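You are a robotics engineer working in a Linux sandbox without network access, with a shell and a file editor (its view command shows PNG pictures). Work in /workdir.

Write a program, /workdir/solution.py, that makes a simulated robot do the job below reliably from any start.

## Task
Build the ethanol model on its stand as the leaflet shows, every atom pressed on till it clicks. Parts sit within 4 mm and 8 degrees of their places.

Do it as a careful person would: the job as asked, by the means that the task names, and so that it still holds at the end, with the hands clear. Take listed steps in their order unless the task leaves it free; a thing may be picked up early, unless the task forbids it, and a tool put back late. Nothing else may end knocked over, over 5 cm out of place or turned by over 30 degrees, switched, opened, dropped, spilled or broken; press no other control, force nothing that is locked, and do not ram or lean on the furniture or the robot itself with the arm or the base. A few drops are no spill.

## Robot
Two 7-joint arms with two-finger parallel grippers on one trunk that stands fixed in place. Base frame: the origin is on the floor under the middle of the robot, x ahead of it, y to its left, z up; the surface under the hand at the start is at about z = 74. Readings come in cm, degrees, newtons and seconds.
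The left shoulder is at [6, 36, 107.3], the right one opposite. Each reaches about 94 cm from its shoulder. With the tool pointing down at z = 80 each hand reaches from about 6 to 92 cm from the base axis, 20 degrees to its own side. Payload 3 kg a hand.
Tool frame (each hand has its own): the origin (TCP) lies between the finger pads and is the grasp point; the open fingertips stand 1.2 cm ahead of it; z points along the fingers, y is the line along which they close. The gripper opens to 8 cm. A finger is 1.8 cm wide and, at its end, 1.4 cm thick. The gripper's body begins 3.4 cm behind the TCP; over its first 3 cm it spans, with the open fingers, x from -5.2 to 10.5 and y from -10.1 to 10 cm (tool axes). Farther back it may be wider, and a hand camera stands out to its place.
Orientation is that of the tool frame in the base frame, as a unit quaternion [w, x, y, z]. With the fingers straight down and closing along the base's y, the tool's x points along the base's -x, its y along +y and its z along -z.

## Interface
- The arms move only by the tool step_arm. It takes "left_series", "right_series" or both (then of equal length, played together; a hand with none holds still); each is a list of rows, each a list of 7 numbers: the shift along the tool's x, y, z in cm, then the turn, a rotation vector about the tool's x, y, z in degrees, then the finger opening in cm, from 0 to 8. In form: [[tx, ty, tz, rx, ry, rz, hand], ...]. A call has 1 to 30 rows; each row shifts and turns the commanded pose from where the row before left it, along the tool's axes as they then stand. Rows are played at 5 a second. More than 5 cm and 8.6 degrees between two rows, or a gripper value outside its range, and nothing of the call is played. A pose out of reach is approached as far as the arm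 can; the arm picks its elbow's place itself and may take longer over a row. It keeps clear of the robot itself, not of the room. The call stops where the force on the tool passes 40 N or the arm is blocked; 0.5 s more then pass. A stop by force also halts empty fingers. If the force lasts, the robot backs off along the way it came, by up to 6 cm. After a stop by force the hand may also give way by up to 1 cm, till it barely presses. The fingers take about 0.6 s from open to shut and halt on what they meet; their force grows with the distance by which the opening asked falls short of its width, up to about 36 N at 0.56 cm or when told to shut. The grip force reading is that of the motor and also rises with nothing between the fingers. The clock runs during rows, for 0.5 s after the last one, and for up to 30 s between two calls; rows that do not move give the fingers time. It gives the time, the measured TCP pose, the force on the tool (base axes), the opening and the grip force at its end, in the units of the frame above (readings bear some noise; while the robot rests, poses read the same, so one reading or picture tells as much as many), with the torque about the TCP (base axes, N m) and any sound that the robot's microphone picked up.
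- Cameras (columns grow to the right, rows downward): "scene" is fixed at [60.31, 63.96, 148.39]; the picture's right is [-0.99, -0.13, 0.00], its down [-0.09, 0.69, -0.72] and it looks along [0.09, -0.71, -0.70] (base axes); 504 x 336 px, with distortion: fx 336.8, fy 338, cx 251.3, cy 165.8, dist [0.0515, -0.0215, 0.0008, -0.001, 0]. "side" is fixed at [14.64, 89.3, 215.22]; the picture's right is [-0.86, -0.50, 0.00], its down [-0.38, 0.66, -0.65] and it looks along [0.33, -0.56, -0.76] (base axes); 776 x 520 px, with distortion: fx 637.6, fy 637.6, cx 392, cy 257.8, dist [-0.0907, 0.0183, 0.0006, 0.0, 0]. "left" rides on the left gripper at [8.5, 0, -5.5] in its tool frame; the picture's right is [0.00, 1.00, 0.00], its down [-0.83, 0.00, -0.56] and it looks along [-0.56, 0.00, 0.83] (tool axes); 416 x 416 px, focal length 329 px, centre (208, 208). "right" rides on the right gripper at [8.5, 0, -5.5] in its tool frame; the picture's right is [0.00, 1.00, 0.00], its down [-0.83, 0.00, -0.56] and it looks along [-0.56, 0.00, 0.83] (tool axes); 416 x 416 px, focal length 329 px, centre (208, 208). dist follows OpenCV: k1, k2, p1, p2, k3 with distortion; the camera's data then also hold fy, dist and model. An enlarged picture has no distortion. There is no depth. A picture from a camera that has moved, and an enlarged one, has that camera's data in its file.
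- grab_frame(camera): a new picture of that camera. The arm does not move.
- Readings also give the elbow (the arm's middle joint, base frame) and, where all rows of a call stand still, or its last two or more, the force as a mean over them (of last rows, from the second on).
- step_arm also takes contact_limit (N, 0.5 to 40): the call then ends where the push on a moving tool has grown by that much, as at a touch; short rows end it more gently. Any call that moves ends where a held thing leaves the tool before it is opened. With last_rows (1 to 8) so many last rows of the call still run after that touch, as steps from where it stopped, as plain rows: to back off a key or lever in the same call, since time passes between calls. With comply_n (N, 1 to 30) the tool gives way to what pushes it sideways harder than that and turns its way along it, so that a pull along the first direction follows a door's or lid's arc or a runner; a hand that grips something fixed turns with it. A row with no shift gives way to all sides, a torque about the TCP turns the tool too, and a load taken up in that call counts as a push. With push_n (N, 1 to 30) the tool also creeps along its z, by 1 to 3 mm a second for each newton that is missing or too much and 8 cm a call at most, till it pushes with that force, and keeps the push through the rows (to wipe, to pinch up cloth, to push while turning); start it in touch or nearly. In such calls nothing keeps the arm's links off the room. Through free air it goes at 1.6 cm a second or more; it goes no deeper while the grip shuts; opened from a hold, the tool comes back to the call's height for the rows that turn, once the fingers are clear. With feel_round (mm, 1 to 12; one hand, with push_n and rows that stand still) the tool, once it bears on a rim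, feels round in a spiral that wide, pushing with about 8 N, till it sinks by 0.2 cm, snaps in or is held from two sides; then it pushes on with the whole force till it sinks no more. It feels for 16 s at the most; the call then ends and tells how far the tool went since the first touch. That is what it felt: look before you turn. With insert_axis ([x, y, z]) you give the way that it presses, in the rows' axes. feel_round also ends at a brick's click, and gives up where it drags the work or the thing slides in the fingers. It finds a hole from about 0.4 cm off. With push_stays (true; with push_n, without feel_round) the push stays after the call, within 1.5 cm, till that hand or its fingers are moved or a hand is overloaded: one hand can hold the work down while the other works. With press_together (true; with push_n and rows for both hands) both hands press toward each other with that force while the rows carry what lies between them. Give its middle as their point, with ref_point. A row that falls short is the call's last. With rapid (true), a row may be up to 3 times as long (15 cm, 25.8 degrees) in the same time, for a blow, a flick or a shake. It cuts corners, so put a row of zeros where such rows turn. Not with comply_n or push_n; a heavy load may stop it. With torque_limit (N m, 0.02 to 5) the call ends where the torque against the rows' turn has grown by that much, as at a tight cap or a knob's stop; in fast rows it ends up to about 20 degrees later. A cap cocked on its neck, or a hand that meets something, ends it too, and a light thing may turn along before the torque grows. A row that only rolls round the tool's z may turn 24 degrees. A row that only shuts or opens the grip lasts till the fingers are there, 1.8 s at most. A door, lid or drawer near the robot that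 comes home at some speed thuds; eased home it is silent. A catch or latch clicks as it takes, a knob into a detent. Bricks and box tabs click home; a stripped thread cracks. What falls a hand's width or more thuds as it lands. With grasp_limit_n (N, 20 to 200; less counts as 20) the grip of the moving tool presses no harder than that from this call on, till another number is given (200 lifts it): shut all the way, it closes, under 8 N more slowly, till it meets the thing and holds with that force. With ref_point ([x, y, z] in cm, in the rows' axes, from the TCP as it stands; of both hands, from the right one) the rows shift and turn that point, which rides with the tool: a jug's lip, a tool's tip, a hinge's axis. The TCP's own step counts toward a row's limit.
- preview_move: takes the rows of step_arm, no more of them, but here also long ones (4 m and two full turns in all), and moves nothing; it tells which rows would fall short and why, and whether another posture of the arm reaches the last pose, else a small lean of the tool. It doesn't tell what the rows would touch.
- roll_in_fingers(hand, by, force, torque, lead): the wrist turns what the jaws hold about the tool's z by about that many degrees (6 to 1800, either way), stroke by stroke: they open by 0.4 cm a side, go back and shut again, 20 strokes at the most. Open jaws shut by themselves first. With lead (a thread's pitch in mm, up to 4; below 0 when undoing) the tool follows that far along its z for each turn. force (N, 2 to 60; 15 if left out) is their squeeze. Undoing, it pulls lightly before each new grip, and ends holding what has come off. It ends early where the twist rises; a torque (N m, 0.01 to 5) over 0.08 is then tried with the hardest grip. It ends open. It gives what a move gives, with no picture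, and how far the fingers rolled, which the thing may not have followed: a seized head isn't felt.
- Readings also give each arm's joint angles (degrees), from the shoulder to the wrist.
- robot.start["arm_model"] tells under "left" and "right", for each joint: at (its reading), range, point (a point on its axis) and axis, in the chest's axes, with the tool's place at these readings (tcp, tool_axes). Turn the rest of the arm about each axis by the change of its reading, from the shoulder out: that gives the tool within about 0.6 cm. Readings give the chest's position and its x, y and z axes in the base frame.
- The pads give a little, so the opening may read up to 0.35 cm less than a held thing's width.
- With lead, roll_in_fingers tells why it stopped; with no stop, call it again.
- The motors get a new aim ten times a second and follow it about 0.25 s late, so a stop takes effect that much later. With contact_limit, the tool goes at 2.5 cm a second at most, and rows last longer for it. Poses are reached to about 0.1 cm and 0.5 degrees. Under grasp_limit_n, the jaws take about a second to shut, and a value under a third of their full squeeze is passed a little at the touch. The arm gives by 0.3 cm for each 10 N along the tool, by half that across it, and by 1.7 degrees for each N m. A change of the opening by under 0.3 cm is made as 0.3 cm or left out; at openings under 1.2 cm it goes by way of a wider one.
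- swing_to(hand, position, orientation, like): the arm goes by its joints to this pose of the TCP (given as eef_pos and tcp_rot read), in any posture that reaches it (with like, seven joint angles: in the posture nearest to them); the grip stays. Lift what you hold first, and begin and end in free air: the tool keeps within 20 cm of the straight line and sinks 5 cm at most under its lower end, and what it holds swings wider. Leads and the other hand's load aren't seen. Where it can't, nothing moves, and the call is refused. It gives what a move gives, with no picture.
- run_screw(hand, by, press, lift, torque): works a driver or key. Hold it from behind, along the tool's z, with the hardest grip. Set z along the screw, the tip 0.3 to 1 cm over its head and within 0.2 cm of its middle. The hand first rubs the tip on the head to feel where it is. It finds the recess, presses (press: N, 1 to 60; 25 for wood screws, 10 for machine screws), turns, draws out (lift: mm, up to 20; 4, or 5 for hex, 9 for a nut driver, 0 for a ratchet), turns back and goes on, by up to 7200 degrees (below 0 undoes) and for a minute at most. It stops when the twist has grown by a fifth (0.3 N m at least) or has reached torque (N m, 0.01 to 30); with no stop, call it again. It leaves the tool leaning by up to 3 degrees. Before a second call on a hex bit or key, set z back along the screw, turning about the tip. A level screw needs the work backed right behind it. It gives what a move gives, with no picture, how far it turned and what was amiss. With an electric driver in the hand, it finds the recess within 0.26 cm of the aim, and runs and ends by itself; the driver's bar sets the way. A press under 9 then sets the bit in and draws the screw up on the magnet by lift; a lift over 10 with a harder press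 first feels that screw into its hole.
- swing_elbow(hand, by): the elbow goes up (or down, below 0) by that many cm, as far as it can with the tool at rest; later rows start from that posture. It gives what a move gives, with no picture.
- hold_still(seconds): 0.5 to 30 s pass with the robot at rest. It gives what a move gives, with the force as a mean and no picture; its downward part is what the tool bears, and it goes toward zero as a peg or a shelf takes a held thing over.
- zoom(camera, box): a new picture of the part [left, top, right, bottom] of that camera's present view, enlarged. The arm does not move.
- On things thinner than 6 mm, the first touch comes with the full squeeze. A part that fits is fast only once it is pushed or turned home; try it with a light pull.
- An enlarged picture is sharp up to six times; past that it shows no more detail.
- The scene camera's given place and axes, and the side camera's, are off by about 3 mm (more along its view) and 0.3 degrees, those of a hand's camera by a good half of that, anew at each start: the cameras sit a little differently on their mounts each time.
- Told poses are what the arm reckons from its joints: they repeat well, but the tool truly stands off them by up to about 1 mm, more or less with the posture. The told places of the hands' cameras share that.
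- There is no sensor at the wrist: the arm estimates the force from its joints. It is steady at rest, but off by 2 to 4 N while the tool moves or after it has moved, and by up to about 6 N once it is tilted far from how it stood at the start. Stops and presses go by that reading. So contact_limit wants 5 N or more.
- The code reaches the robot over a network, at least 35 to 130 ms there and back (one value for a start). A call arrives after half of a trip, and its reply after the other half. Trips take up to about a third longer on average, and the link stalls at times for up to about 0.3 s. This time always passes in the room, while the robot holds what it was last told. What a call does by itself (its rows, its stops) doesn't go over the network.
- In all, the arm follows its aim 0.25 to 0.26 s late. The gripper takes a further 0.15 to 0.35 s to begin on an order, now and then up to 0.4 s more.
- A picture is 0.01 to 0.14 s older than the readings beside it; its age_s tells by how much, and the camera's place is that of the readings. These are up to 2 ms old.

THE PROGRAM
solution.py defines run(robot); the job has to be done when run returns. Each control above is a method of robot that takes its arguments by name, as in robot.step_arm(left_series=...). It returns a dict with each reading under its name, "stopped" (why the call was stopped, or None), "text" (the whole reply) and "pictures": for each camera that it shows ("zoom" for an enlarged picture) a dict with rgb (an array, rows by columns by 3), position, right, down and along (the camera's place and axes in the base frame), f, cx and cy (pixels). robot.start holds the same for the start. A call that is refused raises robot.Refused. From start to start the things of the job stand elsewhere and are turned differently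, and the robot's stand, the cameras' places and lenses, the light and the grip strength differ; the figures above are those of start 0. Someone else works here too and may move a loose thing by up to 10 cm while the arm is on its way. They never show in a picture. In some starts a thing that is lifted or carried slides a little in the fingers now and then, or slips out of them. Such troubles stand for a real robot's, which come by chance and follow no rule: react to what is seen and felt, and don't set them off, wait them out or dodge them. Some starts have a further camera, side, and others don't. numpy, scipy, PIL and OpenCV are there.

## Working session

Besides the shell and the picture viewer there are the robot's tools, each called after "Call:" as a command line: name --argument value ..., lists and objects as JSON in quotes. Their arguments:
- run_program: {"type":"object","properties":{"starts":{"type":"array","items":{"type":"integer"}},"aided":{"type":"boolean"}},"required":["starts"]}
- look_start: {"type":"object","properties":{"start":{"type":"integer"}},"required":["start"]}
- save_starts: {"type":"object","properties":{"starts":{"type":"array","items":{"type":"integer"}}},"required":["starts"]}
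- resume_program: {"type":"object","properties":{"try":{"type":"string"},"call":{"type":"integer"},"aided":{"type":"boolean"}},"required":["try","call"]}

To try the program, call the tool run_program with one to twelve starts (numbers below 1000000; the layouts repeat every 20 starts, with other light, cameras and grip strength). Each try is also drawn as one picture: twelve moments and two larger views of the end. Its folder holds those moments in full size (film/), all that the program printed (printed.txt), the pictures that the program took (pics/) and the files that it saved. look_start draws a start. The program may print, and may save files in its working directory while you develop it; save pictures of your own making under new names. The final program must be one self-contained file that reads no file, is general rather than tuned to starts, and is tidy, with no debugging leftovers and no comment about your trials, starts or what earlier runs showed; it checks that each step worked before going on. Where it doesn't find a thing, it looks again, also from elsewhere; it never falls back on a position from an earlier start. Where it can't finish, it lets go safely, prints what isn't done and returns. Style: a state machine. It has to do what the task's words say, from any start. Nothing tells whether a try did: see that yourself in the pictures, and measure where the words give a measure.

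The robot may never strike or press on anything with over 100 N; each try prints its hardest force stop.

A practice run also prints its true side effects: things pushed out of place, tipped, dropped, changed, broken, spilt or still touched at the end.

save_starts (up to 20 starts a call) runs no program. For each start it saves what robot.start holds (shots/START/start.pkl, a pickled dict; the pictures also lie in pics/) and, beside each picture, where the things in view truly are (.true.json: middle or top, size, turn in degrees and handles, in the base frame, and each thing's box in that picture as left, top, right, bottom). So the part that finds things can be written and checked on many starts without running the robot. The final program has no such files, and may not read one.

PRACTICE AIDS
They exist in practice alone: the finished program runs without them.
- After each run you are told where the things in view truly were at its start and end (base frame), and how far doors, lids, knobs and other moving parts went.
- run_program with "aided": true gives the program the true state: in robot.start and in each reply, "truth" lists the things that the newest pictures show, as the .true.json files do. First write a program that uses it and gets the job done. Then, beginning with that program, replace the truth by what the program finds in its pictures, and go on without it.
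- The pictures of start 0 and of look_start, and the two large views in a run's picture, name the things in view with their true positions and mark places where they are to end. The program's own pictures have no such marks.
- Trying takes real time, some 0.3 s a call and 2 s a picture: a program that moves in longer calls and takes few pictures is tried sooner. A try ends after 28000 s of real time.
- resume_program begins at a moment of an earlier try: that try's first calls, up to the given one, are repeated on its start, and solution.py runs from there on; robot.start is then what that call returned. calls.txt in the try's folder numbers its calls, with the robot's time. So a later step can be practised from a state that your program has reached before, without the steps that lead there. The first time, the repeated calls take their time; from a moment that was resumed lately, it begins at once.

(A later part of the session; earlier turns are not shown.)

```bash
cd /workdir && cat src/a_base.py src/b_arm.py src/c_parts.py src/e_rig.py src/f_world.py
```

```text
"""Builds the ball-and-stick ethanol model on its stand, in the order of the leaflet.

Each atom is found with the hand cameras, gripped by its ball, measured again in the fingers,
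lined up with its hole, pressed home till it clicks and checked. Lengths are cm, angles degrees.
"""
from dataclasses import dataclass, field

import cv2
import numpy as np
from scipy.sparse.csgraph import dijkstra
from scipy.spatial.transform import Rotation

X, Y, Z = np.eye(3)
HANDS = ("left", "right")


# ---------------------------------------------------------------- geometry

def unit(v):
    return v / np.linalg.norm(v, axis=-1, keepdims=True)


def turn(axis, degrees):
    """Rotation matrices about one axis, for one angle or an array of them."""
    return Rotation.from_rotvec(np.multiply.outer(np.radians(degrees), axis)).as_matrix()


def turn_vector(rot):
    """Rotation vectors, in degrees, of one or many rotation matrices."""
    return Rotation.from_matrix(rot).as_rotvec(degrees=True)


def angle_between(a, b):
    return np.degrees(np.arccos(np.clip(np.sum(unit(a) * unit(b), axis=-1), -1, 1)))


def direction(azimuth, elevation=0.0):
    a, e = np.radians(azimuth), np.radians(elevation)
    return np.stack(np.broadcast_arrays(np.cos(a) * np.cos(e), np.sin(a) * np.cos(e), np.sin(e)), -1)


def azimuth_of(v):
    return np.degrees(np.arctan2(v[..., 1], v[..., 0]))


def axes_from(z, x=(0.36, 0.48, 0.8)):
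    """The rotation whose z axis is z and whose x axis leans toward x."""
    z = unit(np.asarray(z, float))
    y = unit(np.cross(z, x))
    return np.stack([np.cross(y, z), y, z], -1)


def pose(rot=np.eye(3), place=(0.0, 0.0, 0.0)):
    """4 x 4 poses from one or many rotations and places."""
    rot, place = np.asarray(rot, float), np.asarray(place, float)
    out = np.zeros(np.broadcast_shapes(rot.shape[:-2], place.shape[:-1]) + (4, 4))
    out[..., :3, :3], out[..., :3, 3], out[..., 3, 3] = rot, place, 1.0
    return out


def rot_of(frame):
    return frame[..., :3, :3]


def place_of(frame):
    return frame[..., :3, 3]


def inverse(frame):
    back = np.swapaxes(rot_of(frame), -1, -2)
    return pose(back, -(back @ place_of(frame)[..., None])[..., 0])


def carry(frame, points):
    """Points (n, 3) given in one or many frames, in the frames' parent."""
    return points @ np.swapaxes(rot_of(frame), -1, -2) + place_of(frame)[..., None, :]


def shifted(frame, by):
    return pose(rot_of(frame), place_of(frame) + by)


def grid(*ranges):
    """Every combination of the ranges' values, one to a row."""
    return np.stack(np.meshgrid(*ranges, indexing="ij"), -1).reshape(-1, len(ranges))


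def steps_to(reach, step):
    return np.arange(-round(reach / step), round(reach / step) + 1) * step


def level_poses(xs, ys, yaws):
    x, y, yaw = grid(xs, ys, yaws).T
    return pose(turn(Z, yaw), np.c_[x, y, 0 * x])


def box_distance(points, low, high):
    """Signed distance of points from an axis-parallel box."""
    out = np.maximum(low - points, points - high)
    return np.linalg.norm(np.maximum(out, 0), axis=-1) + np.minimum(out.max(-1), 0)


# ---------------------------------------------------------------- kinematics

class Arm:
    """Forward and inverse kinematics of one arm, for many postures at once."""

    def __init__(self, model, chest):
        self.zero = np.array(model["at"])
        self.low, self.high = np.array(model["range"]).T
        self.high[5] = min(self.high[5], 135)  # folded further, the camera would near the forearm
        self.points = carry(chest, np.array(model["point"]))
        self.axes = unit(np.array(model["axis"]) @ rot_of(chest).T)
        tool_rot = Rotation.from_matrix(np.array(model["tool_axes"]).T).as_matrix()
        self.zero_tool = chest @ pose(tool_rot, model["tcp"])
        self.skew = np.array([np.cross(np.eye(3), a) for a in self.axes])
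        p, a = self.points, self.axes
        self.shell = [(1, p[2] - back * a[2], 7.5) for back in (0, 12)]  # spheres: link, middle, radius
        self.shell += [(3, p[3] + side * a[3], 7.0) for side in (-5, 5)]
        self.shell += [(3, p[4] - back * a[4], 7.0) for back in (21, 30)] + [(4, p[4], 6.5)]
        self.shell += [(4, p[4] + 7.5 * a[5] - back * a[4], 5.5) for back in (0, 7, 14)]
        self.shell += [(6, p[6] - back * a[6], 5.5) for back in (6, 10.5, 15)]

    def links(self, q):
        """The motion of every link (n, 7, 4, 4) away from the model's own posture."""
        a = np.radians(q - self.zero)[..., None, None]
        rot = np.eye(3) + np.sin(a) * self.skew + (1 - np.cos(a)) * (self.skew @ self.skew)
        out = pose(rot, self.points - (rot @ self.points[..., None])[..., 0])
        for j in range(1, 7):
            out[..., j, :, :] = out[..., j - 1, :, :] @ out[..., j, :, :]
        return out

    def tool(self, q):
        return self.links(q)[..., 6, :, :] @ self.zero_tool

    def balls(self, q):
        """Spheres (n, k, 4) that cover the arm, without its gripper."""
        link, middles, radii = (np.array(column) for column in zip(*self.shell))
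        links = self.links(q)[..., link, :, :]
        middles = (rot_of(links) @ middles[..., None])[..., 0] + place_of(links)
        return np.concatenate([middles, np.broadcast_to(radii[:, None], middles.shape[:-1] + (1,))], -1)

    def jacobian(self, q):
        """The tool's poses and their change per radian; turns count as arcs of 20 cm radius."""
        links = self.links(q)
        tool = links[:, 6] @ self.zero_tool
        axes = (rot_of(links) @ self.axes[..., None])[..., 0]
        points = (rot_of(links) @ self.points[..., None])[..., 0] + place_of(links)
        linear = np.cross(axes, place_of(tool)[:, None] - points)
        return tool, np.concatenate([linear, 20 * axes], -1).swapaxes(1, 2)

    def strain(self, q):
        """How awkward postures are (near a joint's limit, elbow swung out), and its gradient."""
        weights = np.array([0.0, 0.0, 1.5, 0.0, 0.2, 0.0, 0.0]) / 60.0 ** 2
        below, above = np.exp((self.low - q) / 10), np.exp((q - self.high) / 10)
        return (weights * q * q + 6 * (below + above)).sum(-1), 2 * weights * q + 0.6 * (above - below)

    def awkwardness(self, q):
        """The strain, and more where the tool can hardly move some way."""
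        weakest = np.linalg.svd(self.jacobian(q)[1], compute_uv=False)[:, -1]
        return self.strain(q)[0] + (2.5 / weakest) ** 2

    def solve(self, goals, q, rounds=40, relax=True):
        """Postures near q that reach the goal poses, and whether they do."""
        q = np.array(q, float)
        for i in range(rounds + 1):
            tool, jac = self.jacobian(q)
            twist = np.radians(turn_vector(rot_of(goals) @ rot_of(tool).swapaxes(1, 2)))
            error = np.concatenate([place_of(goals) - place_of(tool), 20 * twist], -1)
            if i == rounds:
                return q, np.linalg.norm(error, axis=-1) < 0.1
            ease = np.zeros_like(q)
            if relax and i < rounds - 6:
                ease = np.radians(np.clip(-250 * self.strain(q)[1], -8, 8))
            damping = 0.5 + 0.05 * np.sum(error ** 2, -1)[:, None, None]
            rest = error[..., None] - jac @ ease[..., None]
            gram = jac @ jac.swapaxes(1, 2) + damping * np.eye(6)
            step = np.degrees(ease + (jac.swapaxes(1, 2) @ np.linalg.solve(gram, rest))[..., 0])
            step /= np.maximum(1, np.abs(step).max(-1, keepdims=True) / 30)
            q = np.clip(q + step, self.low + 5, self.high - 5)

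    def seeds(self, goals):
        """Elbow-up postures (n, k, 7) from which solve finds the different wrist postures."""
        toward = place_of(goals) - self.points[0]
        wrists = [(j5, 55, j7) for j5 in (-60, 60) for j7 in (-160, -45, 70)]
        q = np.tile(np.array([(0, 10, 0, 115) + w for w in wrists], float), (len(goals), 1, 1))
        q[..., 0] = (azimuth_of(toward) * self.axes[0, 2])[:, None]
        return q


# ---------------------------------------------------------------- the kit

BOND = 109.47  # between any two bonds of an atom


def bond(polar, azimuth):
    return direction(azimuth, 90 - polar)


@dataclass(eq=False)
class Hole:
    axis: np.ndarray
    rim: float          # radius of the edge that shows
    shade: int = 1      # +1 a pale ring, -1 a dark opening


@dataclass(eq=False)
class Kind:
    """A part's shape. The origin is the ball's middle; z is the way the part is pressed on."""
    name: str
    radius: float
    mouth: float = 0.0      # from the middle to the rims of the holes
    holes: tuple = ()
    stick: float = 0.0      # the peg is a stick of this radius up to the shoulder,
    shoulder: float = 0.0
    pin: float = 0.0        # then a thinner pin up to the tip
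    tip: float = 0.0
    spins: tuple = (0.0,)   # turns about z that leave it the same
    lines: tuple = ()       # straight edges, as pairs of ends
    line_shade: int = 0     # +1 where the left of these edges is the paler side

    def distance(self, points):
        """Signed distance of points from the part."""
        out = np.linalg.norm(points, axis=-1) - self.radius
        if self.stick:
            across, along = np.hypot(points[..., 0], points[..., 1]), points[..., 2]
            for radius, end in ((self.stick, self.shoulder), (self.pin, self.tip - 0.1)):
                out = np.minimum(out, np.maximum(across - radius, np.maximum(-along, along - end)))
        return out

    def balls(self):
        """Spheres (x, y, z, radius) that fill the part."""
        out = [(0, 0, 0, self.radius)]
        if self.stick:
            out += [(0, 0, z, self.stick) for z in np.arange(self.shoulder - 0.3, self.radius, -0.7)]
            out += [(0, 0, self.tip - self.pin, self.pin)]
        return np.array(out)

    def rests(self):
        """The rotations in which the part lies still on a table, but for turns about the upright."""
        if self.stick:
            slope = np.degrees(np.arcsin((self.radius - self.stick) / self.shoulder))
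            return axes_from(direction(0, 1 - slope), Z) @ turn(Z, np.arange(0, 360, 10))
        return np.array([turn(Y, tilt) @ turn(Z, roll) for tilt in (180, 140, 100, 60) for roll in range(0, 360, 30)])


HYDROGEN = Kind("hydrogen", 1.4, stick=0.555, shoulder=3.13, pin=0.3, tip=4.02, spins=tuple(range(0, 360, 10)))
OXYGEN = Kind("oxygen", 2.005, 1.95, (Hole(bond(BOND, 0), 0.49),), 0.7, 4.39, 0.45, 5.4)
PEGGED = Kind("pegged carbon", 2.09, 2.035,
              (Hole(bond(BOND, 0), 0.655), Hole(bond(BOND, 120), 0.493), Hole(bond(BOND, 240), 0.493)),
              0.71, 4.8, 0.455, 5.8)
PLAIN = Kind("plain carbon", 2.09, 2.035,
             (Hole(-Z, 0.5, -1), *(Hole(bond(180 - BOND, a), 0.493) for a in (0, 120, 240))), spins=(0, 120, 240))


def border(corners):
    return tuple(zip(corners, np.roll(corners, -1, 0)))


def rectangle(x, y, middle=(0.0, 0.0, 0.0)):
    return np.array([(-x, -y, 0), (x, -y, 0), (x, y, 0), (-x, y, 0)]) / 2 + middle


# The stand's origin is on top of its foot, with the label toward -x.
TABLE_TOP, BOARD_TOP, FOOT_TOP = 74.0, 75.0, 75.25
SEAT = 10.75  # from there up to the middle of the first carbon
POST = Kind("post", 0.0, stick=0.5, shoulder=8.75, pin=0.3, tip=9.65)
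FOOT = Kind("foot", 0.0, stick=6.0, shoulder=FOOT_TOP - TABLE_TOP)
LABEL = Kind("label", 0.0, lines=border(rectangle(1.4, 5.6, (-3.6, 0, 0))), line_shade=1)
LEAFLET = Kind("leaflet", 0.0, line_shade=1,
               lines=border(np.array([(0, -21, 0.2), (13.4, -21, 26.5), (13.4, 21, 26.5), (0, 21, 0.2)])))


def fingertips(opening):
    """The sharp edges of the fingertips that the hand's own camera sees, in the tool frame."""
    edges = np.array([[(0.88, 0.15, 0.941), (0.88, 0.9, 0.941)], [(0.88, 0.906, 0.8), (0.88, 0.906, -0.5)],
                      [(0.6, 0.81, -0.543), (-0.6, 0.81, -0.543)], [(-0.872, 0.1, -0.543), (-0.872, 0.8, -0.543)]])
    edges = edges + Y * opening / 2
    return Kind("fingertips", 0.0, lines=tuple(np.r_[edges, edges * (1, -1, 1)]))


@dataclass(eq=False)
class Part:
    kind: Kind
    frame: np.ndarray

    def distance(self, points):
        return self.kind.distance((points - place_of(self.frame)) @ rot_of(self.frame))

    def balls(self, margin=0.0):
        balls = self.kind.balls()
        return np.c_[carry(self.frame, balls[:, :3]), balls[:, 3] + margin]


@dataclass(eq=False)
class Box:
    frame: np.ndarray
    low: np.ndarray
    high: np.ndarray

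    def distance(self, points):
        return box_distance((points - place_of(self.frame)) @ rot_of(self.frame), self.low, self.high)

    def corners(self):
        return carry(self.frame, grid(*zip(self.low, self.high)))


def gripper_boxes(opening):
    """Lower and upper corners (n, 2, 3) of the gripper in the tool frame; the fingers come first."""
    a = opening / 2
    return np.array([
        [(-0.95, a, -1.1), (0.95, a + 1.45, 1.2)], [(-0.95, -a - 1.45, -1.1), (0.95, -a, 1.2)],
        [(-1.1, a, -3.4), (1.1, a + 2.7, -1.1)], [(-1.1, -a - 2.7, -3.4), (1.1, -a, -1.1)],
        [(-3.0, -10.2, -10.5), (3.0, 10.2, -3.4)],   # palm
        [(-5.2, -2.0, -8.5), (-3.0, 2.0, -4.0)],     # box on its back
        [(3.0, -2.0, -9.5), (10.5, 2.0, -3.6)],      # camera and stalk
        [(-4.5, -10.0, -15.0), (4.5, 10.0, -10.5)],  # wrist
    ])


def gripper_points(opening):
    """Points along the gripper's edges, and which of them lie on the fingers."""
    groups = [grid(*(np.linspace(a, b, 2 + int((b - a) / 5)) for a, b in zip(low, high)))
              for low, high in gripper_boxes(opening)]
    points = np.concatenate(groups)
    return points, np.arange(len(points)) < sum(len(group) for group in groups[:4])


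# ---------------------------------------------------------------- the robot

class Trouble(Exception):
    """A step did not go as planned."""


class Rig:
    """The robot's controls, in poses of the base frame."""

    def __init__(self, robot):
        self.robot, self.reading = robot, robot.start
        chest = pose(np.array(robot.start["chest axes"]).T, robot.start["chest position"])
        self.arms = {hand: Arm(robot.start["arm_model"][hand], chest) for hand in HANDS}
        self.opening = {hand: 8.0 for hand in HANDS}
        self.aim = {hand: self.tool(hand) for hand in HANDS}       # the commanded poses, from which rows count
        self.clicked = False
        self.camera_error = {hand: np.zeros(3) for hand in HANDS}  # of the told place, in the tool frame

    def call(self, control, **arguments):
        try:
            self.reading = getattr(self.robot, control)(**arguments)
        except self.robot.Refused as refusal:
            raise Trouble(f"{control} was refused: {refusal}") from None
        self.clicked |= "snap" in self.reading["text"]
        return self.reading

    def tool(self, hand):
        rot = Rotation.from_quat(np.roll(self.reading[hand + "_tcp_rot"], -1)).as_matrix()
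        return pose(rot, self.reading[hand + "_eef_pos"])

    def joints(self, hand):
        return np.array(self.reading[hand + "_joint angles"])

    def width(self, hand):
        return self.reading[hand + "_width"]

    def force(self, hand):
        return np.array(self.reading[hand + "_wrist_force"])

    def is_there(self, hand):
        error = inverse(self.aim[hand]) @ self.tool(hand)
        return np.linalg.norm(place_of(error)) < 0.13 and np.linalg.norm(turn_vector(rot_of(error))) < 0.6

    def slide(self, hand, goal, stride=2.0, **options):
        """Moves the tool straight to a pose. Returns why it stopped early, or None."""
        start = self.aim[hand] if self.is_there(hand) else self.tool(hand)
        self.aim[hand] = goal
        shift, twist = place_of(goal) - place_of(start), turn_vector(rot_of(start).T @ rot_of(goal))
        count = int(np.clip(np.ceil(max(np.linalg.norm(shift) / stride, np.linalg.norm(twist) / 6)), 1, 30))
        rots = rot_of(start) @ turn(twist, np.arange(count) / count)
        rows = [[*(shift @ rot / count).tolist(), *(twist / count).tolist(), self.opening[hand]] for rot in rots]
        return self.call("step_arm", **{hand + "_series": rows}, **options)["stopped"]

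    def settle(self, hand, goal, **options):
        """Slides to a pose, with corrections till the tool reads that it is there."""
        for _ in range(3):
            stopped = self.slide(hand, goal, **options)
            if stopped or self.is_there(hand):
                break
        return stopped

    def still(self, hand, rows, **options):
        return self.call("step_arm", **{hand + "_series": [[0.0] * 6 + [self.opening[hand]]] * rows}, **options)

    def grip(self, hand, opening):
        self.opening[hand] = float(opening)
        self.still(hand, 2)

    def swing(self, hand, q):
        goal = self.aim[hand] = self.arms[hand].tool(q)
        quaternion = np.roll(Rotation.from_matrix(rot_of(goal)).as_quat(), 1)
        return self.call("swing_to", hand=hand, position=place_of(goal).tolist(), orientation=quaternion.tolist(),
                         like=q.tolist())["stopped"]

    def fingers(self, hand, margin=0.0):
        return [Box(self.tool(hand), low - margin, high + margin) for low, high in gripper_boxes(self.width(hand))[:4]]

    def look(self, hand, balls=None):
        """A picture from a hand's camera, enlarged to the spheres (x, y, z, radius) if they are given."""
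        if balls is None:
            picture = self.robot.grab_frame(camera=hand)["pictures"][hand]
        else:
            local = carry(inverse(self.tool(hand) @ CAMERA), balls[:, :3])
            depth = np.maximum(local[:, 2:], 1.0)
            pixels, radii = MIDDLE + FOCAL * local[:, :2] / depth, 1.15 * FOCAL * balls[:, 3:] / depth
            low, high = (np.clip(a, 0, 2 * MIDDLE) for a in ((pixels - radii).min(0), (pixels + radii).max(0)))
            half = np.clip((high - low).max() / 2, MIDDLE / 6, MIDDLE - 1)
            middle = np.clip((low + high) / 2, half, 2 * MIDDLE - half)
            picture = self.robot.zoom(camera=hand, box=np.r_[middle - half, middle + half].tolist())["pictures"]["zoom"]
        view = View(picture, self.fingers(hand))
        view.eye -= rot_of(self.tool(hand)) @ self.camera_error[hand]
        if balls is not None and np.linalg.norm(balls[0, :3] - view.eye) > 18:
            view.blank_covers()
        return view

    def calibrate(self, hand):
        """Finds where the camera truly sits on its mount, from where it sees the open fingertips."""
        view, tips, tool = self.look(hand), fingertips(self.width(hand)), self.tool(hand)
        view.covers = []
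        steps = steps_to(0.7, 0.07)
        frame = best_guess(tips, tool @ pose(place=grid(steps, steps, steps)), [view], (RIM,), 0.03)
        fit = fit_part(tips, frame, [view], 0.1, freedom=(0.5, 0.01))
        if fit.share(RIM) > 0.5:
            self.camera_error[hand] += place_of(inverse(tool) @ fit.frame)


# ---------------------------------------------------------------- what the arms must keep clear of

# The stand is screwed to the table, so the furniture is given as boxes in the stand's frame.
TABLE = np.array([(-24.8, -45, -99), (47.2, 45, TABLE_TOP - FOOT_TOP)])
ROOM = np.array([
    [(-999, -999, -999), (999, 999, TABLE_TOP - FOOT_TOP)],  # table top and the robot's mount
    [(-999, -999, -999), (999, -48, 999)],                   # right wall
    [(48, -999, -999), (999, 999, 999)],                     # far wall
    [(-27, 48, -999), (999, 999, 15)],                       # bench
    [(-27, 50, -999), (999, 999, 21)],                       # things on the bench
    [(14, 48, -999), (999, 999, 999)],                       # balance and shelf
])
HAND_BALLS = np.array([(0, -6, -8, 6.5), (0, 6, -8, 6.5), (7.5, 0, -6.5, 4.5), (0, -4.5, -1, 3), (0, 4.5, -1, 3)])


def leaflet_box(frame):
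    """The easel as a slab behind its sloping face, with a margin."""
    face = frame @ pose(axes_from((13.4, 0, 26.5), X))
    return Box(face, np.array([-1.0, -22.0, -1.0]), np.array([12.0, 22.0, 30.7]))


class World:
    """What is known of the room, and how far hands and arms stay from it."""

    def __init__(self, rig):
        self.rig = rig
        self.stand, self.leaflet = None, None
        self.boards, self.built, self.loose = [], [], []

    def solids(self):
        if self.stand is None:
            return [Box(pose(place=FOOT_TOP * Z), *ROOM[0])]
        solids = [Box(self.stand, low, high) for low, high in ROOM] + self.boards
        solids.append(Part(FOOT, shifted(self.stand, (TABLE_TOP - FOOT_TOP) * Z)))
        return solids + ([] if self.leaflet is None else [leaflet_box(self.leaflet)])

    def parts(self):
        return self.built + self.loose + ([] if self.stand is None else [Part(POST, self.stand)])

    def balls(self, hand, skip):
        """The small things and the other arm as spheres."""
        other = HANDS[1 - HANDS.index(hand)]
        arm, tool = self.rig.arms[other], self.rig.tool(other)
        robot = np.r_[arm.balls(self.rig.joints(other)), np.c_[carry(tool, HAND_BALLS[:, :3]), HAND_BALLS[:, 3]],
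                      [(*(arm.points[0] - down * Z), 9.0) for down in (0, 12, 24)]] + (0, 0, 0, 3)
        return np.concatenate([robot] + [part.balls() for part in self.parts() if part is not skip])

    def gap(self, points):
        return np.min([solid.distance(points) for solid in self.solids()], 0)

    def ball_gap(self, balls, others):
        """How far sets of spheres (n, k, 4) stay from the solids and from other spheres."""
        apart = np.linalg.norm(balls[:, :, None, :3] - others[:, :3], axis=-1) - others[:, 3]
        return (np.minimum(apart.min(-1), self.gap(balls[..., :3])) - balls[..., 3]).min(1)

    def arm_gap(self, hand, q):
        return self.ball_gap(self.rig.arms[hand].balls(q), self.balls(hand, None))

    def hand_gap(self, hand, tools, opening, skip=None, finger_weight=1.0):
        """How far the gripper stays from everything but one part, at many tool poses."""
        points, on_finger = gripper_points(opening)
        gaps = self.gap(carry(tools, points))
        gap = np.where(on_finger, finger_weight * gaps, gaps).min(1)
        shoulder = self.rig.arms[hand].points[0]
        balls = np.r_[self.balls(hand, skip), [(*(shoulder - down * Z), 10.0) for down in (0, 12, 24)]]
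        local = carry(inverse(tools), balls[:, :3])
        which, ball = np.nonzero((np.linalg.norm(local + 6 * Z, axis=-1) < 17 + balls[:, 3]) & (gap > -3)[:, None])
        boxes = gripper_boxes(opening)
        gaps = box_distance(local[which, ball][:, None], boxes[:, 0], boxes[:, 1]) - balls[ball, 3:]
        gaps[:, :4] *= finger_weight
        np.minimum.at(gap, which, gaps.min(1))
        return gap

    def body_gap(self, hand, q, held):
        """How far arm, gripper and what it holds (a part in the tool frame) stay from everything."""
        tools = self.rig.arms[hand].tool(q)
        gap = np.minimum(self.arm_gap(hand, q), self.hand_gap(hand, tools, self.rig.width(hand)))
        if held is not None:
            balls = held.balls()
            balls = np.dstack([carry(tools, balls[:, :3]), np.tile(balls[:, 3], (len(q), 1))])
            gap = np.minimum(gap, self.ball_gap(balls, self.balls(hand, None)))
        return gap
```

```bash
cd /workdir && cat src/d_fit.py src/g_survey.py
```

```text
# ---------------------------------------------------------------- fitting parts to pictures

CAMERA = pose(axes_from((-0.563, 0, 0.826), Y), (8.5, 0, -5.5))  # a hand camera in the tool frame
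FOCAL, MIDDLE = 328.8, 208.0
BALL, PEG, RIM = range(3)  # the groups of a part's outline


class View:
    """A picture with its camera, and the solids that may hide things in it."""

    def __init__(self, picture, covers=()):
        self.rgb = picture["rgb"].astype(np.float32)
        self.eye = np.array(picture["position"], float)
        self.axes = np.array([picture["right"], picture["down"], picture["along"]], float)
        self.focal, self.middle = picture["f"], np.array([picture["cx"], picture["cy"]]) - 0.5
        self.covers = list(covers)
        self.usable = np.pad(np.ones(np.subtract(self.rgb.shape[:2], 8), np.uint8), 4)

    def project(self, points):
        local = (points - self.eye) @ self.axes.T
        return self.middle + self.focal * local[..., :2] / np.maximum(local[..., 2:], 0.1)

    def inside(self, pixels):
        spots = np.clip(np.rint(pixels), 0, np.array(self.usable.shape[::-1]) - 1).astype(int)
        return self.usable[spots[..., 1], spots[..., 0]] > 0

    def blank(self, points):
        """Leaves out the part of the picture that the points span."""
        spots = np.clip(self.project(points), -5000, 5000).astype(np.int32)
        cv2.fillConvexPoly(self.usable, cv2.convexHull(spots), 0)

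    def blank_covers(self):
        for box in self.covers:
            self.blank(box.corners())
        return self

    def blank_part(self, part, margin):
        for *middle, radius in part.balls(margin):
            self.blank(middle + radius * direction(*grid(np.arange(0, 360, 30), np.arange(-75, 76, 30)).T))

    def pixels_per_cm(self, point):
        return self.focal / max((point - self.eye) @ self.axes[2], 1.0)

    def smooth(self, sigma):
        return cv2.GaussianBlur(self.rgb, (0, 0), max(sigma, 0.8))

    def steps(self, sigma):
        """The picture with its colour steps of about this width kept, and its soft shading taken out."""
        return 1.5 * (self.smooth(sigma) - self.smooth(4 * sigma))

    def normals(self, points, tangents):
        """Pixels of outline points, and the outline's normals there."""
        pixels = self.project(points)
        along = unit(self.project(points + 1e-3 * tangents) - pixels + 1e-12)
        return pixels, np.stack([-along[..., 1], along[..., 0]], -1)

    def clear_of(self, points, solids, margin):
        """Whether the lines of sight to the points pass the solids by the margin."""
        steps = np.geomspace(0.15, 16, 60)[:, None]
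        gap = self.eye - points
        path = points[:, None] + unit(gap)[:, None] * np.minimum(steps, np.linalg.norm(gap, axis=1)[:, None, None])
        return np.all([s.distance(path).min(1) > margin for s in solids] + [np.ones(len(points), bool)], 0)


def sample(image, pixels):
    flat = pixels.reshape(-1, pixels.shape[-2], 2).astype(np.float32)
    values = cv2.remap(image, flat, None, cv2.INTER_CUBIC, borderMode=cv2.BORDER_REPLICATE)
    return values.reshape(pixels.shape[:-1] + image.shape[2:])


def contrast(inner, outer, shade):
    """Strength of a colour step: of any step, or with a shade only of one that way in green and blue."""
    step = inner - outer
    return np.where(shade == 0, np.linalg.norm(step, axis=-1), np.maximum(shade * (step[..., 1] + step[..., 2]), 0))


def outline(kind, eyes, groups=(BALL, PEG, RIM)):
    """The edges of a part for eyes (n, 3) in its frame: points, tangents, facing, group and shade."""
    pieces = []

    def add(points, tangents, facing, group, shade=0):
        shape = (len(eyes), points.shape[-2])
        pieces.append([np.broadcast_to(points, shape + (3,)), np.broadcast_to(tangents, shape + (3,)),
                       np.broadcast_to(facing, shape), np.full(shape, group), np.full(shape, shade)])

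    def circle(axis, count):
        axes = axes_from(axis)
        spokes = direction(np.arange(count) * 360 / count) @ np.swapaxes(axes, -1, -2)
        return spokes, np.cross(axes[..., None, :, 2], spokes)

    span = np.linalg.norm(eyes, axis=1)[:, None, None]
    if kind.radius and BALL in groups:
        spokes, tangents = circle(eyes, 120)
        ratio = kind.radius / span
        add(eyes[:, None] * ratio ** 2 + kind.radius * np.sqrt(1 - ratio ** 2) * spokes, tangents, True, BALL)
    if kind.stick and PEG in groups:
        sides = ((kind.stick, np.linspace(kind.radius + 0.1, kind.shoulder - 0.1, 16)),
                 (kind.pin, np.linspace(kind.shoulder + 0.1, kind.tip - 0.15, 6)))
        for radius, heights in sides:
            spread = np.degrees(np.arccos(np.minimum(radius / np.hypot(eyes[:, 0], eyes[:, 1]), 1)))
            for side in (-1, 1):
                add(radius * direction(azimuth_of(eyes) + side * spread)[:, None] + heights[:, None] * Z, Z, True, PEG)
        spokes, tangents = circle(Z, 24)
        bevel = 0.1
        for radius, height, faces in ((kind.stick, kind.shoulder, (spokes, Z)),
                                      (kind.pin, kind.tip - bevel, (spokes, spokes + Z)),
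                                      (kind.pin - bevel, kind.tip, (spokes + Z, Z))):
            points = radius * spokes + height * Z
            first, second = (np.sum((eyes[:, None] - points) * face, -1) > 0 for face in faces)
            add(points, tangents, first != second, PEG)
    if RIM in groups:
        for hole in kind.holes:
            spokes, tangents = circle(hole.axis, 30)
            facing = unit(eyes - kind.mouth * hole.axis) @ hole.axis > 0.25
            add(kind.mouth * hole.axis + hole.rim * spokes, tangents, facing[:, None], RIM, hole.shade)
        for start, end in np.array(kind.lines):
            add(np.linspace(start, end, 14)[1:-1], unit(end - start), True, RIM, kind.line_shade)
    points, tangents, facing, group, shade = (np.concatenate(column, 1) for column in zip(*pieces))
    sight = unit(eyes[:, None] - points)
    nearest = points - sight * np.minimum(np.sum(points * sight, -1, keepdims=True), 0)
    return points, tangents, facing & ((group != PEG) | (np.linalg.norm(nearest, axis=-1) > kind.radius)), group, shade


def support(kind, frames, views, groups, blur, offsets=None):
    """How strongly the pictures show these groups of edges, for each of many guesses at a part's pose."""
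    total = np.zeros(len(frames))
    for view, offset in zip(views, np.zeros((len(views), 3)) if offsets is None else offsets):
        sigma = max(blur * view.pixels_per_cm(place_of(frames).mean(0)), 0.8)
        image = view.steps(sigma)
        for first in range(0, len(frames), 2000):
            guesses = shifted(frames[first:first + 2000], offset)
            eyes = ((view.eye - place_of(guesses))[:, None] @ rot_of(guesses))[:, 0]
            points, tangents, facing, _, shade = outline(kind, eyes, groups)
            pixels, normals = view.normals(carry(guesses, points), tangents @ rot_of(guesses).swapaxes(1, 2))
            strength = contrast(sample(image, pixels - sigma * normals), sample(image, pixels + sigma * normals), shade)
            total[first:first + 2000] += np.sum((strength / (strength + 12) - 0.25) * (facing & view.inside(pixels)), 1)
    return total


def best_guess(kind, frames, views, groups, blur, offsets=None, doubt=0.0):
    return frames[(support(kind, frames, views, groups, blur, offsets) - doubt).argmax()]


def hole_support(kind, rots, middles, views):
    """How well the pictures show a ball's holes, for each of many guesses at its rotation.

    A ring must be paler than the ball round it and than its bore; an opening must be darker than the ball.
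    """
    total = np.zeros(len(rots))
    for view, middle in zip(views, middles):
        light = np.log(view.smooth(0.02 * view.pixels_per_cm(middle))[..., 1:].sum(-1) + 10)
        for hole in kind.holes:
            axes = rots @ hole.axis
            cells = np.rint(np.c_[azimuth_of(axes), 90 - angle_between(axes, Z)] / 1.5) @ (1, 1j)
            cells, which = np.unique(cells, return_inverse=True)
            axes = direction(1.5 * cells.real, 1.5 * cells.imag)[:, None]
            spokes = direction(np.arange(0, 360, 15)) @ axes_from(axes[:, 0]).swapaxes(1, 2)
            outside = kind.radius * unit(kind.mouth * axes + (hole.rim + 0.13) * spokes)
            circles = (outside, kind.mouth * axes + (hole.rim - 0.09) * spokes, (kind.mouth - 0.12) * axes + 0.15 * spokes)
            pixels = [view.project(middle + circle) for circle in circles]
            ball, ring, bore = (sample(light, circle) for circle in pixels)
            merit = np.clip((ring - np.maximum(ball, bore)) / 0.3, 0, 1) - 0.3 if hole.shade > 0 else \
                0.7 * np.clip((ball - ring) / 0.4, 0, 1) - 0.15
            facing = np.sum(unit(view.eye - middle - outside) * unit(outside), -1)
            total += np.sum(merit * np.clip(4 * facing - 0.6, 0, 1) * view.inside(pixels[0]), 1)[which]
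    return total


def edge_profiles(image, pixels, normals, shade, offsets):
    """The strength of colour steps at these offsets along each normal, averaged a little along the edge."""
    across = pixels[:, None] + normals[:, None] * np.r_[offsets[0] - 0.5, offsets, offsets[-1] + 0.5][:, None]
    profile = np.mean([sample(image, across + along * normals[:, None, ::-1] * (1, -1)) for along in (-2, 0, 2)], 0)
    return contrast(profile[:, :-2], profile[:, 2:], shade[:, None])


def find_edges(image, pixels, normals, shade, reach):
    """The offset (pixels) of the best edge along each normal, and its strength in units of the picture's grain."""
    spots = grid(*(np.linspace(10, size - 10, 12) for size in image.shape[1::-1]))
    grain = np.median(edge_profiles(image, spots, np.tile(X[:2], (len(spots), 1)), 0 * spots[:, 0], steps_to(3, 0.5)))
    offsets = steps_to(np.ceil(reach) + 0.5, 0.5)
    strength = edge_profiles(image, pixels, normals, shade, offsets) / max(grain, 0.3)
    peak = (strength[:, 1:-1] >= strength[:, :-2]) & (strength[:, 1:-1] >= strength[:, 2:])
    merit = peak * np.sqrt(strength[:, 1:-1]) * np.exp(-0.5 * (offsets[1:-1] / reach) ** 2)
    rows, best = np.arange(len(pixels)), merit.argmax(1) + 1
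    before, top, after = (strength[rows, best + k] for k in (-1, 0, 1))
    fine = 0.25 * (before - after) / np.minimum(before - 2 * top + after, -1e-6)
    return offsets[best] + np.clip(fine, -0.5, 0.5), top * (merit.max(1) > 0)


@dataclass
class Fit:
    frame: np.ndarray   # the pose as the last view sees it
    offsets: list       # where the other views see the part instead
    seen: np.ndarray    # outline points in sight, by group
    matched: np.ndarray  # of those, the ones that lie on an edge

    def share(self, group):
        return self.matched[group] / max(self.seen[group], 1)

    def shows_ball(self):
        return self.share(BALL) > 0.55 and self.seen[BALL] >= 40 and np.abs(self.offsets).max() < 1.0

    def shows_turn(self):
        """Whether the peg and a ring were found, as far as they should be in sight."""
        return all(self.seen[group] < 15 or self.matched[group] >= min(0.5 * self.seen[group], most)
                   for group, most in ((PEG, 40), (RIM, 18)))


def fit_part(kind, frame, views, reach, groups=(BALL, PEG, RIM), freedom=(2.0, 20.0), apart=0.0, offsets=None):
    """Moves a part's outline onto the edges in the views, from up to `reach` away.

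    freedom is how far its place (cm) and its turn about its own axes (degrees) are thought to be off.
    With `apart`, each view may see it shifted by about so much, as views from differently turned hands do.
    """
    first, count = frame, len(views)
    offsets = np.zeros((count, 3)) if offsets is None else np.array(offsets)
    swell = 0.0  # blur and shading make a ball look a little larger or smaller than it is
    spread = np.r_[np.full(3, np.radians(freedom[1])), np.full(3, freedom[0]), 0.012,
                   np.full(3 * count - 3, max(apart, 1e-3)), np.full(3, 1e-3)]
    for search in np.r_[np.geomspace(max(reach, 0.06), 0.06, 7), 0.06, 0.06]:
        normal = np.diag(spread ** -2)
        gradient = -normal @ np.r_[np.radians(turn_vector(rot_of(first).T @ rot_of(frame))),
                                   place_of(frame) - place_of(first), swell, offsets.ravel()]
        seen, matched = np.zeros(3), np.zeros(3)
        for i, view in enumerate(views):
            part = Part(kind, shifted(frame, offsets[i]))
            middle, rot = place_of(part.frame), rot_of(part.frame)
            eye = ((view.eye - middle) @ rot)[None]
            points, tangents, ok, group, shade = (a[0] for a in outline(kind, eye, groups))
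            points, tangents = carry(part.frame, points), tangents @ rot.T
            ok = ok & view.inside(view.project(points))
            ok &= view.clear_of(points, [part], -0.03) & view.clear_of(points, view.covers, 0.05)
            if not ok.any():
                continue
            points, tangents, group, shade = points[ok], tangents[ok], group[ok], shade[ok]
            outward = unit(points - middle) * (group == BALL)[:, None]
            points = points + swell * outward
            pixels, normals = view.normals(points, tangents)
            scale = view.pixels_per_cm(middle)
            image = view.steps(max(1.0, 0.1 * search * scale))
            found, strength = find_edges(image, pixels, normals, shade, max(search * scale, 2.0))
            slope = np.stack([np.sum((view.project(points + 1e-3 * a) - pixels) * normals, 1) for a in np.eye(3)], 1) * 1e3
            rows = np.zeros((len(points), len(spread)))
            rows[:, :3] = np.cross(points - middle, slope) @ rot * (group != BALL)[:, None]
            rows[:, 3:6] = rows[:, 7 + 3 * i:10 + 3 * i] = slope
            rows[:, 6] = np.sum(slope * outward, 1)
            noise = max(0.6, 0.2 * search * scale)
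            weight = strength ** 3 / (strength ** 3 + 3.5 ** 3) / (noise ** 2 + found ** 2) / 4
            normal += rows.T @ (rows * weight[:, None])
            gradient += rows.T @ (weight * found)
            seen += np.bincount(group, minlength=3)
            matched += np.bincount(group, (np.abs(found) < max(1.0, 0.025 * scale)) & (strength > 2.8), 3)
        step = np.linalg.solve(normal, gradient)
        frame = pose(rot_of(frame) @ Rotation.from_rotvec(step[:3]).as_matrix(), place_of(frame) + step[3:6])
        swell += step[6]
        offsets += step[7:].reshape(-1, 3)
    return Fit(frame, list(offsets), seen, matched)


def find_ball(part, views, reach, apart=0.0):
    """Fits the ball alone, up to `reach` from where the part is thought to be."""
    middle, places = place_of(part.frame), []
    normal, pull = np.eye(3) / reach ** 2, middle / reach ** 2
    for view in views:
        step, axes = max(0.06, reach / 16), axes_from(middle - view.eye)
        deep = max(step * np.linalg.norm(middle - view.eye) / part.kind.radius, 0.25)
        shifts = grid(steps_to(reach, step), steps_to(reach, step), steps_to(reach, deep)) @ axes.T
        places.append(place_of(best_guess(part.kind, shifted(part.frame, shifts), [view], (BALL,), 0.6 * step,
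                                          doubt=3 * np.sum(shifts ** 2, 1) / reach ** 2)))
        weight = axes @ np.diag(np.array([0.1, 0.1, deep]) ** -2) @ axes.T
        normal, pull = normal + weight, pull + weight @ places[-1]
    middle = np.linalg.solve(normal, pull)
    sights = unit(np.array(places) - [view.eye for view in views])
    places = places + sights * np.sum((middle - places) * sights, 1, keepdims=True)
    return fit_part(part.kind, pose(rot_of(part.frame), places[-1]), views, 0.12, (BALL,), (reach, 1.0), apart,
                    places - places[-1])


def twisted(kind, frame, twists, views, group, offsets):
    """Of a pose turned by each of the rotation vectors, the one that suits this group of edges best."""
    guesses = frame @ pose(Rotation.from_rotvec(twists, degrees=True).as_matrix())
    if group == PEG:
        scores = support(kind, guesses, views, (PEG,), 0.04, offsets)
    else:
        scores = hole_support(kind, rot_of(guesses), place_of(frame) + offsets, views)
    return guesses[(scores - np.linalg.norm(twists, axis=1) / 6).argmax()]


def find_again(part, views, reach, swing, apart=0.0):
    """Fits a part that may have moved by `reach` and turned by `swing` degrees. None if it is not there."""
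    kind, ball = part.kind, find_ball(part, views, reach, apart)
    if not ball.shows_ball():
        return None
    eye = (views[-1].eye - place_of(ball.frame)) @ rot_of(ball.frame)
    lead = Z if kind.stick else max((hole.axis for hole in kind.holes if hole.shade > 0), key=eye.dot)
    steps = steps_to(swing, 1.0 if kind.stick else 1.5)
    twists = grid(steps, steps, [0.0]) @ axes_from(lead).T
    frame = twisted(kind, ball.frame, twists, views, PEG if kind.stick else RIM, ball.offsets)
    if kind.stick and kind.holes:
        frame = twisted(kind, frame, np.outer(steps, Z), views, RIM, ball.offsets)
    fit = fit_part(kind, frame, views, 0.12, freedom=(reach, 3.0), apart=apart, offsets=ball.offsets)
    return fit if fit.shows_ball() and fit.shows_turn() else None


# ---------------------------------------------------------------- finding things in overview pictures

CELL = 0.25   # of the maps onto which pictures are laid
APART = 0.25  # how far pictures from different hand poses disagree on a place


class Map:
    """A picture laid onto a level plane round a place, its colours as multiples of the table top's."""

    def __init__(self, view, middle, z):
        steps = np.arange(-48, 48, CELL)
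        self.points = (grid(steps, steps, [0.0]) + (middle[0], middle[1], z)).reshape(len(steps), -1, 3)
        pixels = view.project(self.points)
        self.seen = view.inside(pixels)
        colours = np.maximum(sample(view.smooth(0.8), pixels), 1.0)
        near = self.seen & (np.abs(self.points - middle)[..., :2].max(-1) < 24)
        colours /= np.median(colours[near] if near.any() else colours[0], 0)
        bare = self.seen & (colours.max(-1) < 1.12 * colours.min(-1)) & (np.abs(np.log(colours[..., 1])) < 0.4)
        weight = np.where(bare, 1.0, 0.001).astype(np.float32)[..., None]
        local = cv2.GaussianBlur(np.dstack([np.where(bare[..., None], colours, 1) * weight, weight]), (0, 0), 4 / CELL)
        red, green, blue = np.moveaxis(colours * local[..., 3:] / local[..., :3], -1, 0)
        self.blue = self.seen & (blue > 1.3 * red)
        self.red = self.seen & (red > 2.2 * green)
        self.wood = self.seen & (red > 1.6 * blue) & (green > 1.15 * blue) & (green > 0.4) & ~self.red
        self.black = self.seen & (np.maximum(red, np.maximum(green, blue)) < 0.6) & ~self.blue & (red < 1.5 * blue)
        self.white = self.seen & (np.minimum(red, np.minimum(green, blue)) > 1.1)

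    def share(self, mask, radius):
        """How much of the disc round each cell the mask fills."""
        size = 2 * round(radius / CELL) + 1
        disc = cv2.getStructuringElement(cv2.MORPH_ELLIPSE, (size, size)).astype(np.float32)
        return cv2.filter2D(mask.astype(np.float32), -1, disc / disc.sum())

    def spots(self, mask, radius, least=0.5):
        """The places and scores of round patches of about this radius."""
        score = self.share(mask, 0.8 * radius) - np.maximum(self.share(mask, 2 * radius) - 0.3, 0)
        score = cv2.GaussianBlur(score, (0, 0), 0.2 * radius / CELL)
        peaks = (score > least) & (score == cv2.dilate(score, np.ones((7, 7))))
        return list(zip(self.points[peaks], score[peaks]))


def levelled(frame, z):
    return pose(turn(Z, azimuth_of(frame[:3, 0])), (frame[0, 3], frame[1, 3], z))


def find_stand(views):
    """The stand's pose, from its blue foot and the label on it, or None."""
    maps = [Map(view, np.array([55.0, -10.0, 0.0]), FOOT_TOP) for view in views]
    spots = [spot for each in maps for spot in each.spots(each.blue, FOOT.stick)]
    for place, _ in sorted(spots, key=lambda spot: -spot[1]):
        guesses = pose(place=place) @ level_poses(steps_to(1.5, 0.3), steps_to(1.5, 0.3), np.arange(0, 360, 6))
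        fit = fit_part(LABEL, best_guess(LABEL, guesses, views, (RIM,), 0.2), views, 0.4, freedom=(0.5, 2.0), apart=0.2)
        if fit.share(RIM) > 0.6:
            return levelled(fit.frame, FOOT_TOP)
    return None


def find_leaflet(views, stand):
    """The pose of the leaflet's lower edge, or None."""
    guesses = levelled(stand, TABLE_TOP) @ level_poses(17 + steps_to(21, 1.5), steps_to(30, 1.5), steps_to(42, 3))
    frame = best_guess(LEAFLET, guesses, views, (RIM,), 0.7)
    frame = best_guess(LEAFLET, frame @ level_poses(steps_to(3, 0.5), steps_to(3, 0.5), steps_to(9, 1)), views, (RIM,), 0.25)
    fit = fit_part(LEAFLET, frame, views, 0.6, freedom=(1.0, 1.0), apart=0.3)
    return levelled(fit.frame, TABLE_TOP) if fit.share(RIM) > 0.45 else None


def on_table(points, stand, margin=0.5):
    return Box(stand, *TABLE).distance(points * (1, 1, 0) + 60 * Z) < -margin


def find_boards(views, stand):
    maps = [Map(view, place_of(stand), BOARD_TOP) for view in views]
    points = maps[0].points
    wood = np.any([each.wood for each in maps], 0) & on_table(points, stand)
    wood = cv2.morphologyEx(wood.astype(np.uint8), cv2.MORPH_OPEN, np.ones((5, 5), np.uint8))
    count, labels = cv2.connectedComponents(wood)
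    boards = []
    for patch in (points[labels == label] for label in range(1, count)):
        if len(patch) * CELL ** 2 > 30:
            middle, size, yaw = cv2.minAreaRect(patch[:, :2].astype(np.float32))
            half = np.r_[np.array(size) / 2 + 0.2, 0]
            boards.append(Box(pose(turn(Z, yaw), (*middle, BOARD_TOP)), -half - 2 * Z, half))
    return boards


def find_spots(views, stand):
    """The kinds and places of round patches that may be atoms; the two carbons look alike here."""
    found = []
    label = carry(stand, np.mean(LABEL.lines, (0, 1))[None])[0]
    for colour, kind, z in (("red", OXYGEN, 77.0), ("black", PEGGED, 77.0), ("white", HYDROGEN, 76.4)):
        maps = [Map(view, place_of(stand), z) for view in views]
        spots = [spot for each in maps for spot in each.spots(getattr(each, colour), kind.radius)]
        for place, _ in sorted(spots, key=lambda spot: -spot[1]):
            if on_table(place, stand, 2.5) and not (kind is HYDROGEN and np.linalg.norm(place - label) < 3.5):
                found.append((kind, place))
    return found


def over_table(kind, frame, view):
    """Draws an atom nearer along the line of sight where it would else lie under the table top."""
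    sight = place_of(frame) - view.eye
    return shifted(frame, sight / sight[2] * max(TABLE_TOP + kind.radius - frame[2, 3], 0))


def find_atom(kind, place, views):
    """The atom that enlarged pictures show near a place, or None. Its holes are not looked for."""
    ball = find_ball(Part(kind, pose(axes_from(-Z), place)), views, 2.2, APART)
    if not ball.shows_ball():
        singly = (find_atom(kind, place, [view]) for view in views if len(views) > 1)
        return next(filter(None, singly), None)
    pegs = direction(*grid(np.arange(0, 360, 2), np.arange(-24, 37, 4)).T)
    frame = best_guess(kind, pose(axes_from(pegs, Z), place_of(ball.frame)), views, (PEG,), 0.08, ball.offsets)
    fit = fit_part(kind, frame, views, 0.25, (BALL, PEG), (1.0, 5.0), APART, ball.offsets)
    pegged = fit.share(PEG) > 0.6 and fit.seen[PEG] >= 20
    if not pegged and kind is not PEGGED:
        return None
    middle = place_of(over_table(kind, fit.frame, views[-1]))
    return Part(kind, pose(axes_from(fit.frame[:3, 2], Z), middle)) if pegged else Part(PLAIN, pose(axes_from(-Z), middle))


def find_holes(part, views):
    """Turns a part so that its holes lie where the pictures show them.

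    Returns the best pose, and the directions of the holes that are still in doubt (none once it is sure).
    """
    kind, ball = part.kind, find_ball(part, views, 1.2, APART)
    if kind.stick:
        frame = twisted(kind, ball.frame, grid(steps_to(14, 1), steps_to(14, 1), [0.0]), views, PEG, ball.offsets)
        ball = fit_part(kind, frame, views, 0.15, (BALL, PEG), (1.0, 3.0), APART, ball.offsets)
        rots = rot_of(ball.frame) @ turn(Z, np.arange(0, 360, 1.5))
    elif ball.frame[2, 3] > BOARD_TOP + kind.radius + 0.45:  # so high, it sits upright on the pin of its board
        rots = axes_from(-Z) @ turn(Z, np.arange(0, 120, 1.5))
    else:
        axes = np.concatenate([direction(np.arange(0, 360, 4 / max(np.sin(np.radians(tilt)), 0.01)), tilt - 90)
                               for tilt in range(0, 181, 4)])
        rots = (axes_from(axes)[:, None] @ turn(Z, np.arange(0, 120, 4))).reshape(-1, 3, 3)
    scores = hole_support(kind, rots, place_of(ball.frame) + ball.offsets, views)
    fit = fit_part(kind, pose(rots[scores.argmax()], place_of(ball.frame)), views, 0.12, freedom=(1.0, 2.0),
                   apart=APART, offsets=ball.offsets)
    rivals = rots[scores > scores.max() - 4]
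    twists = [np.linalg.norm(turn_vector(rot_of(fit.frame).T @ rivals @ turn(Z, spin)), axis=1) for spin in kind.spins]
    frame = over_table(kind, fit.frame, views[-1])
    if np.min(twists, 0).max() < 20 and scores.max() > 5:
        return frame, np.zeros((0, 3))
    return frame, (rivals @ np.array([hole.axis for hole in kind.holes]).T).swapaxes(1, 2).reshape(-1, 3)
```

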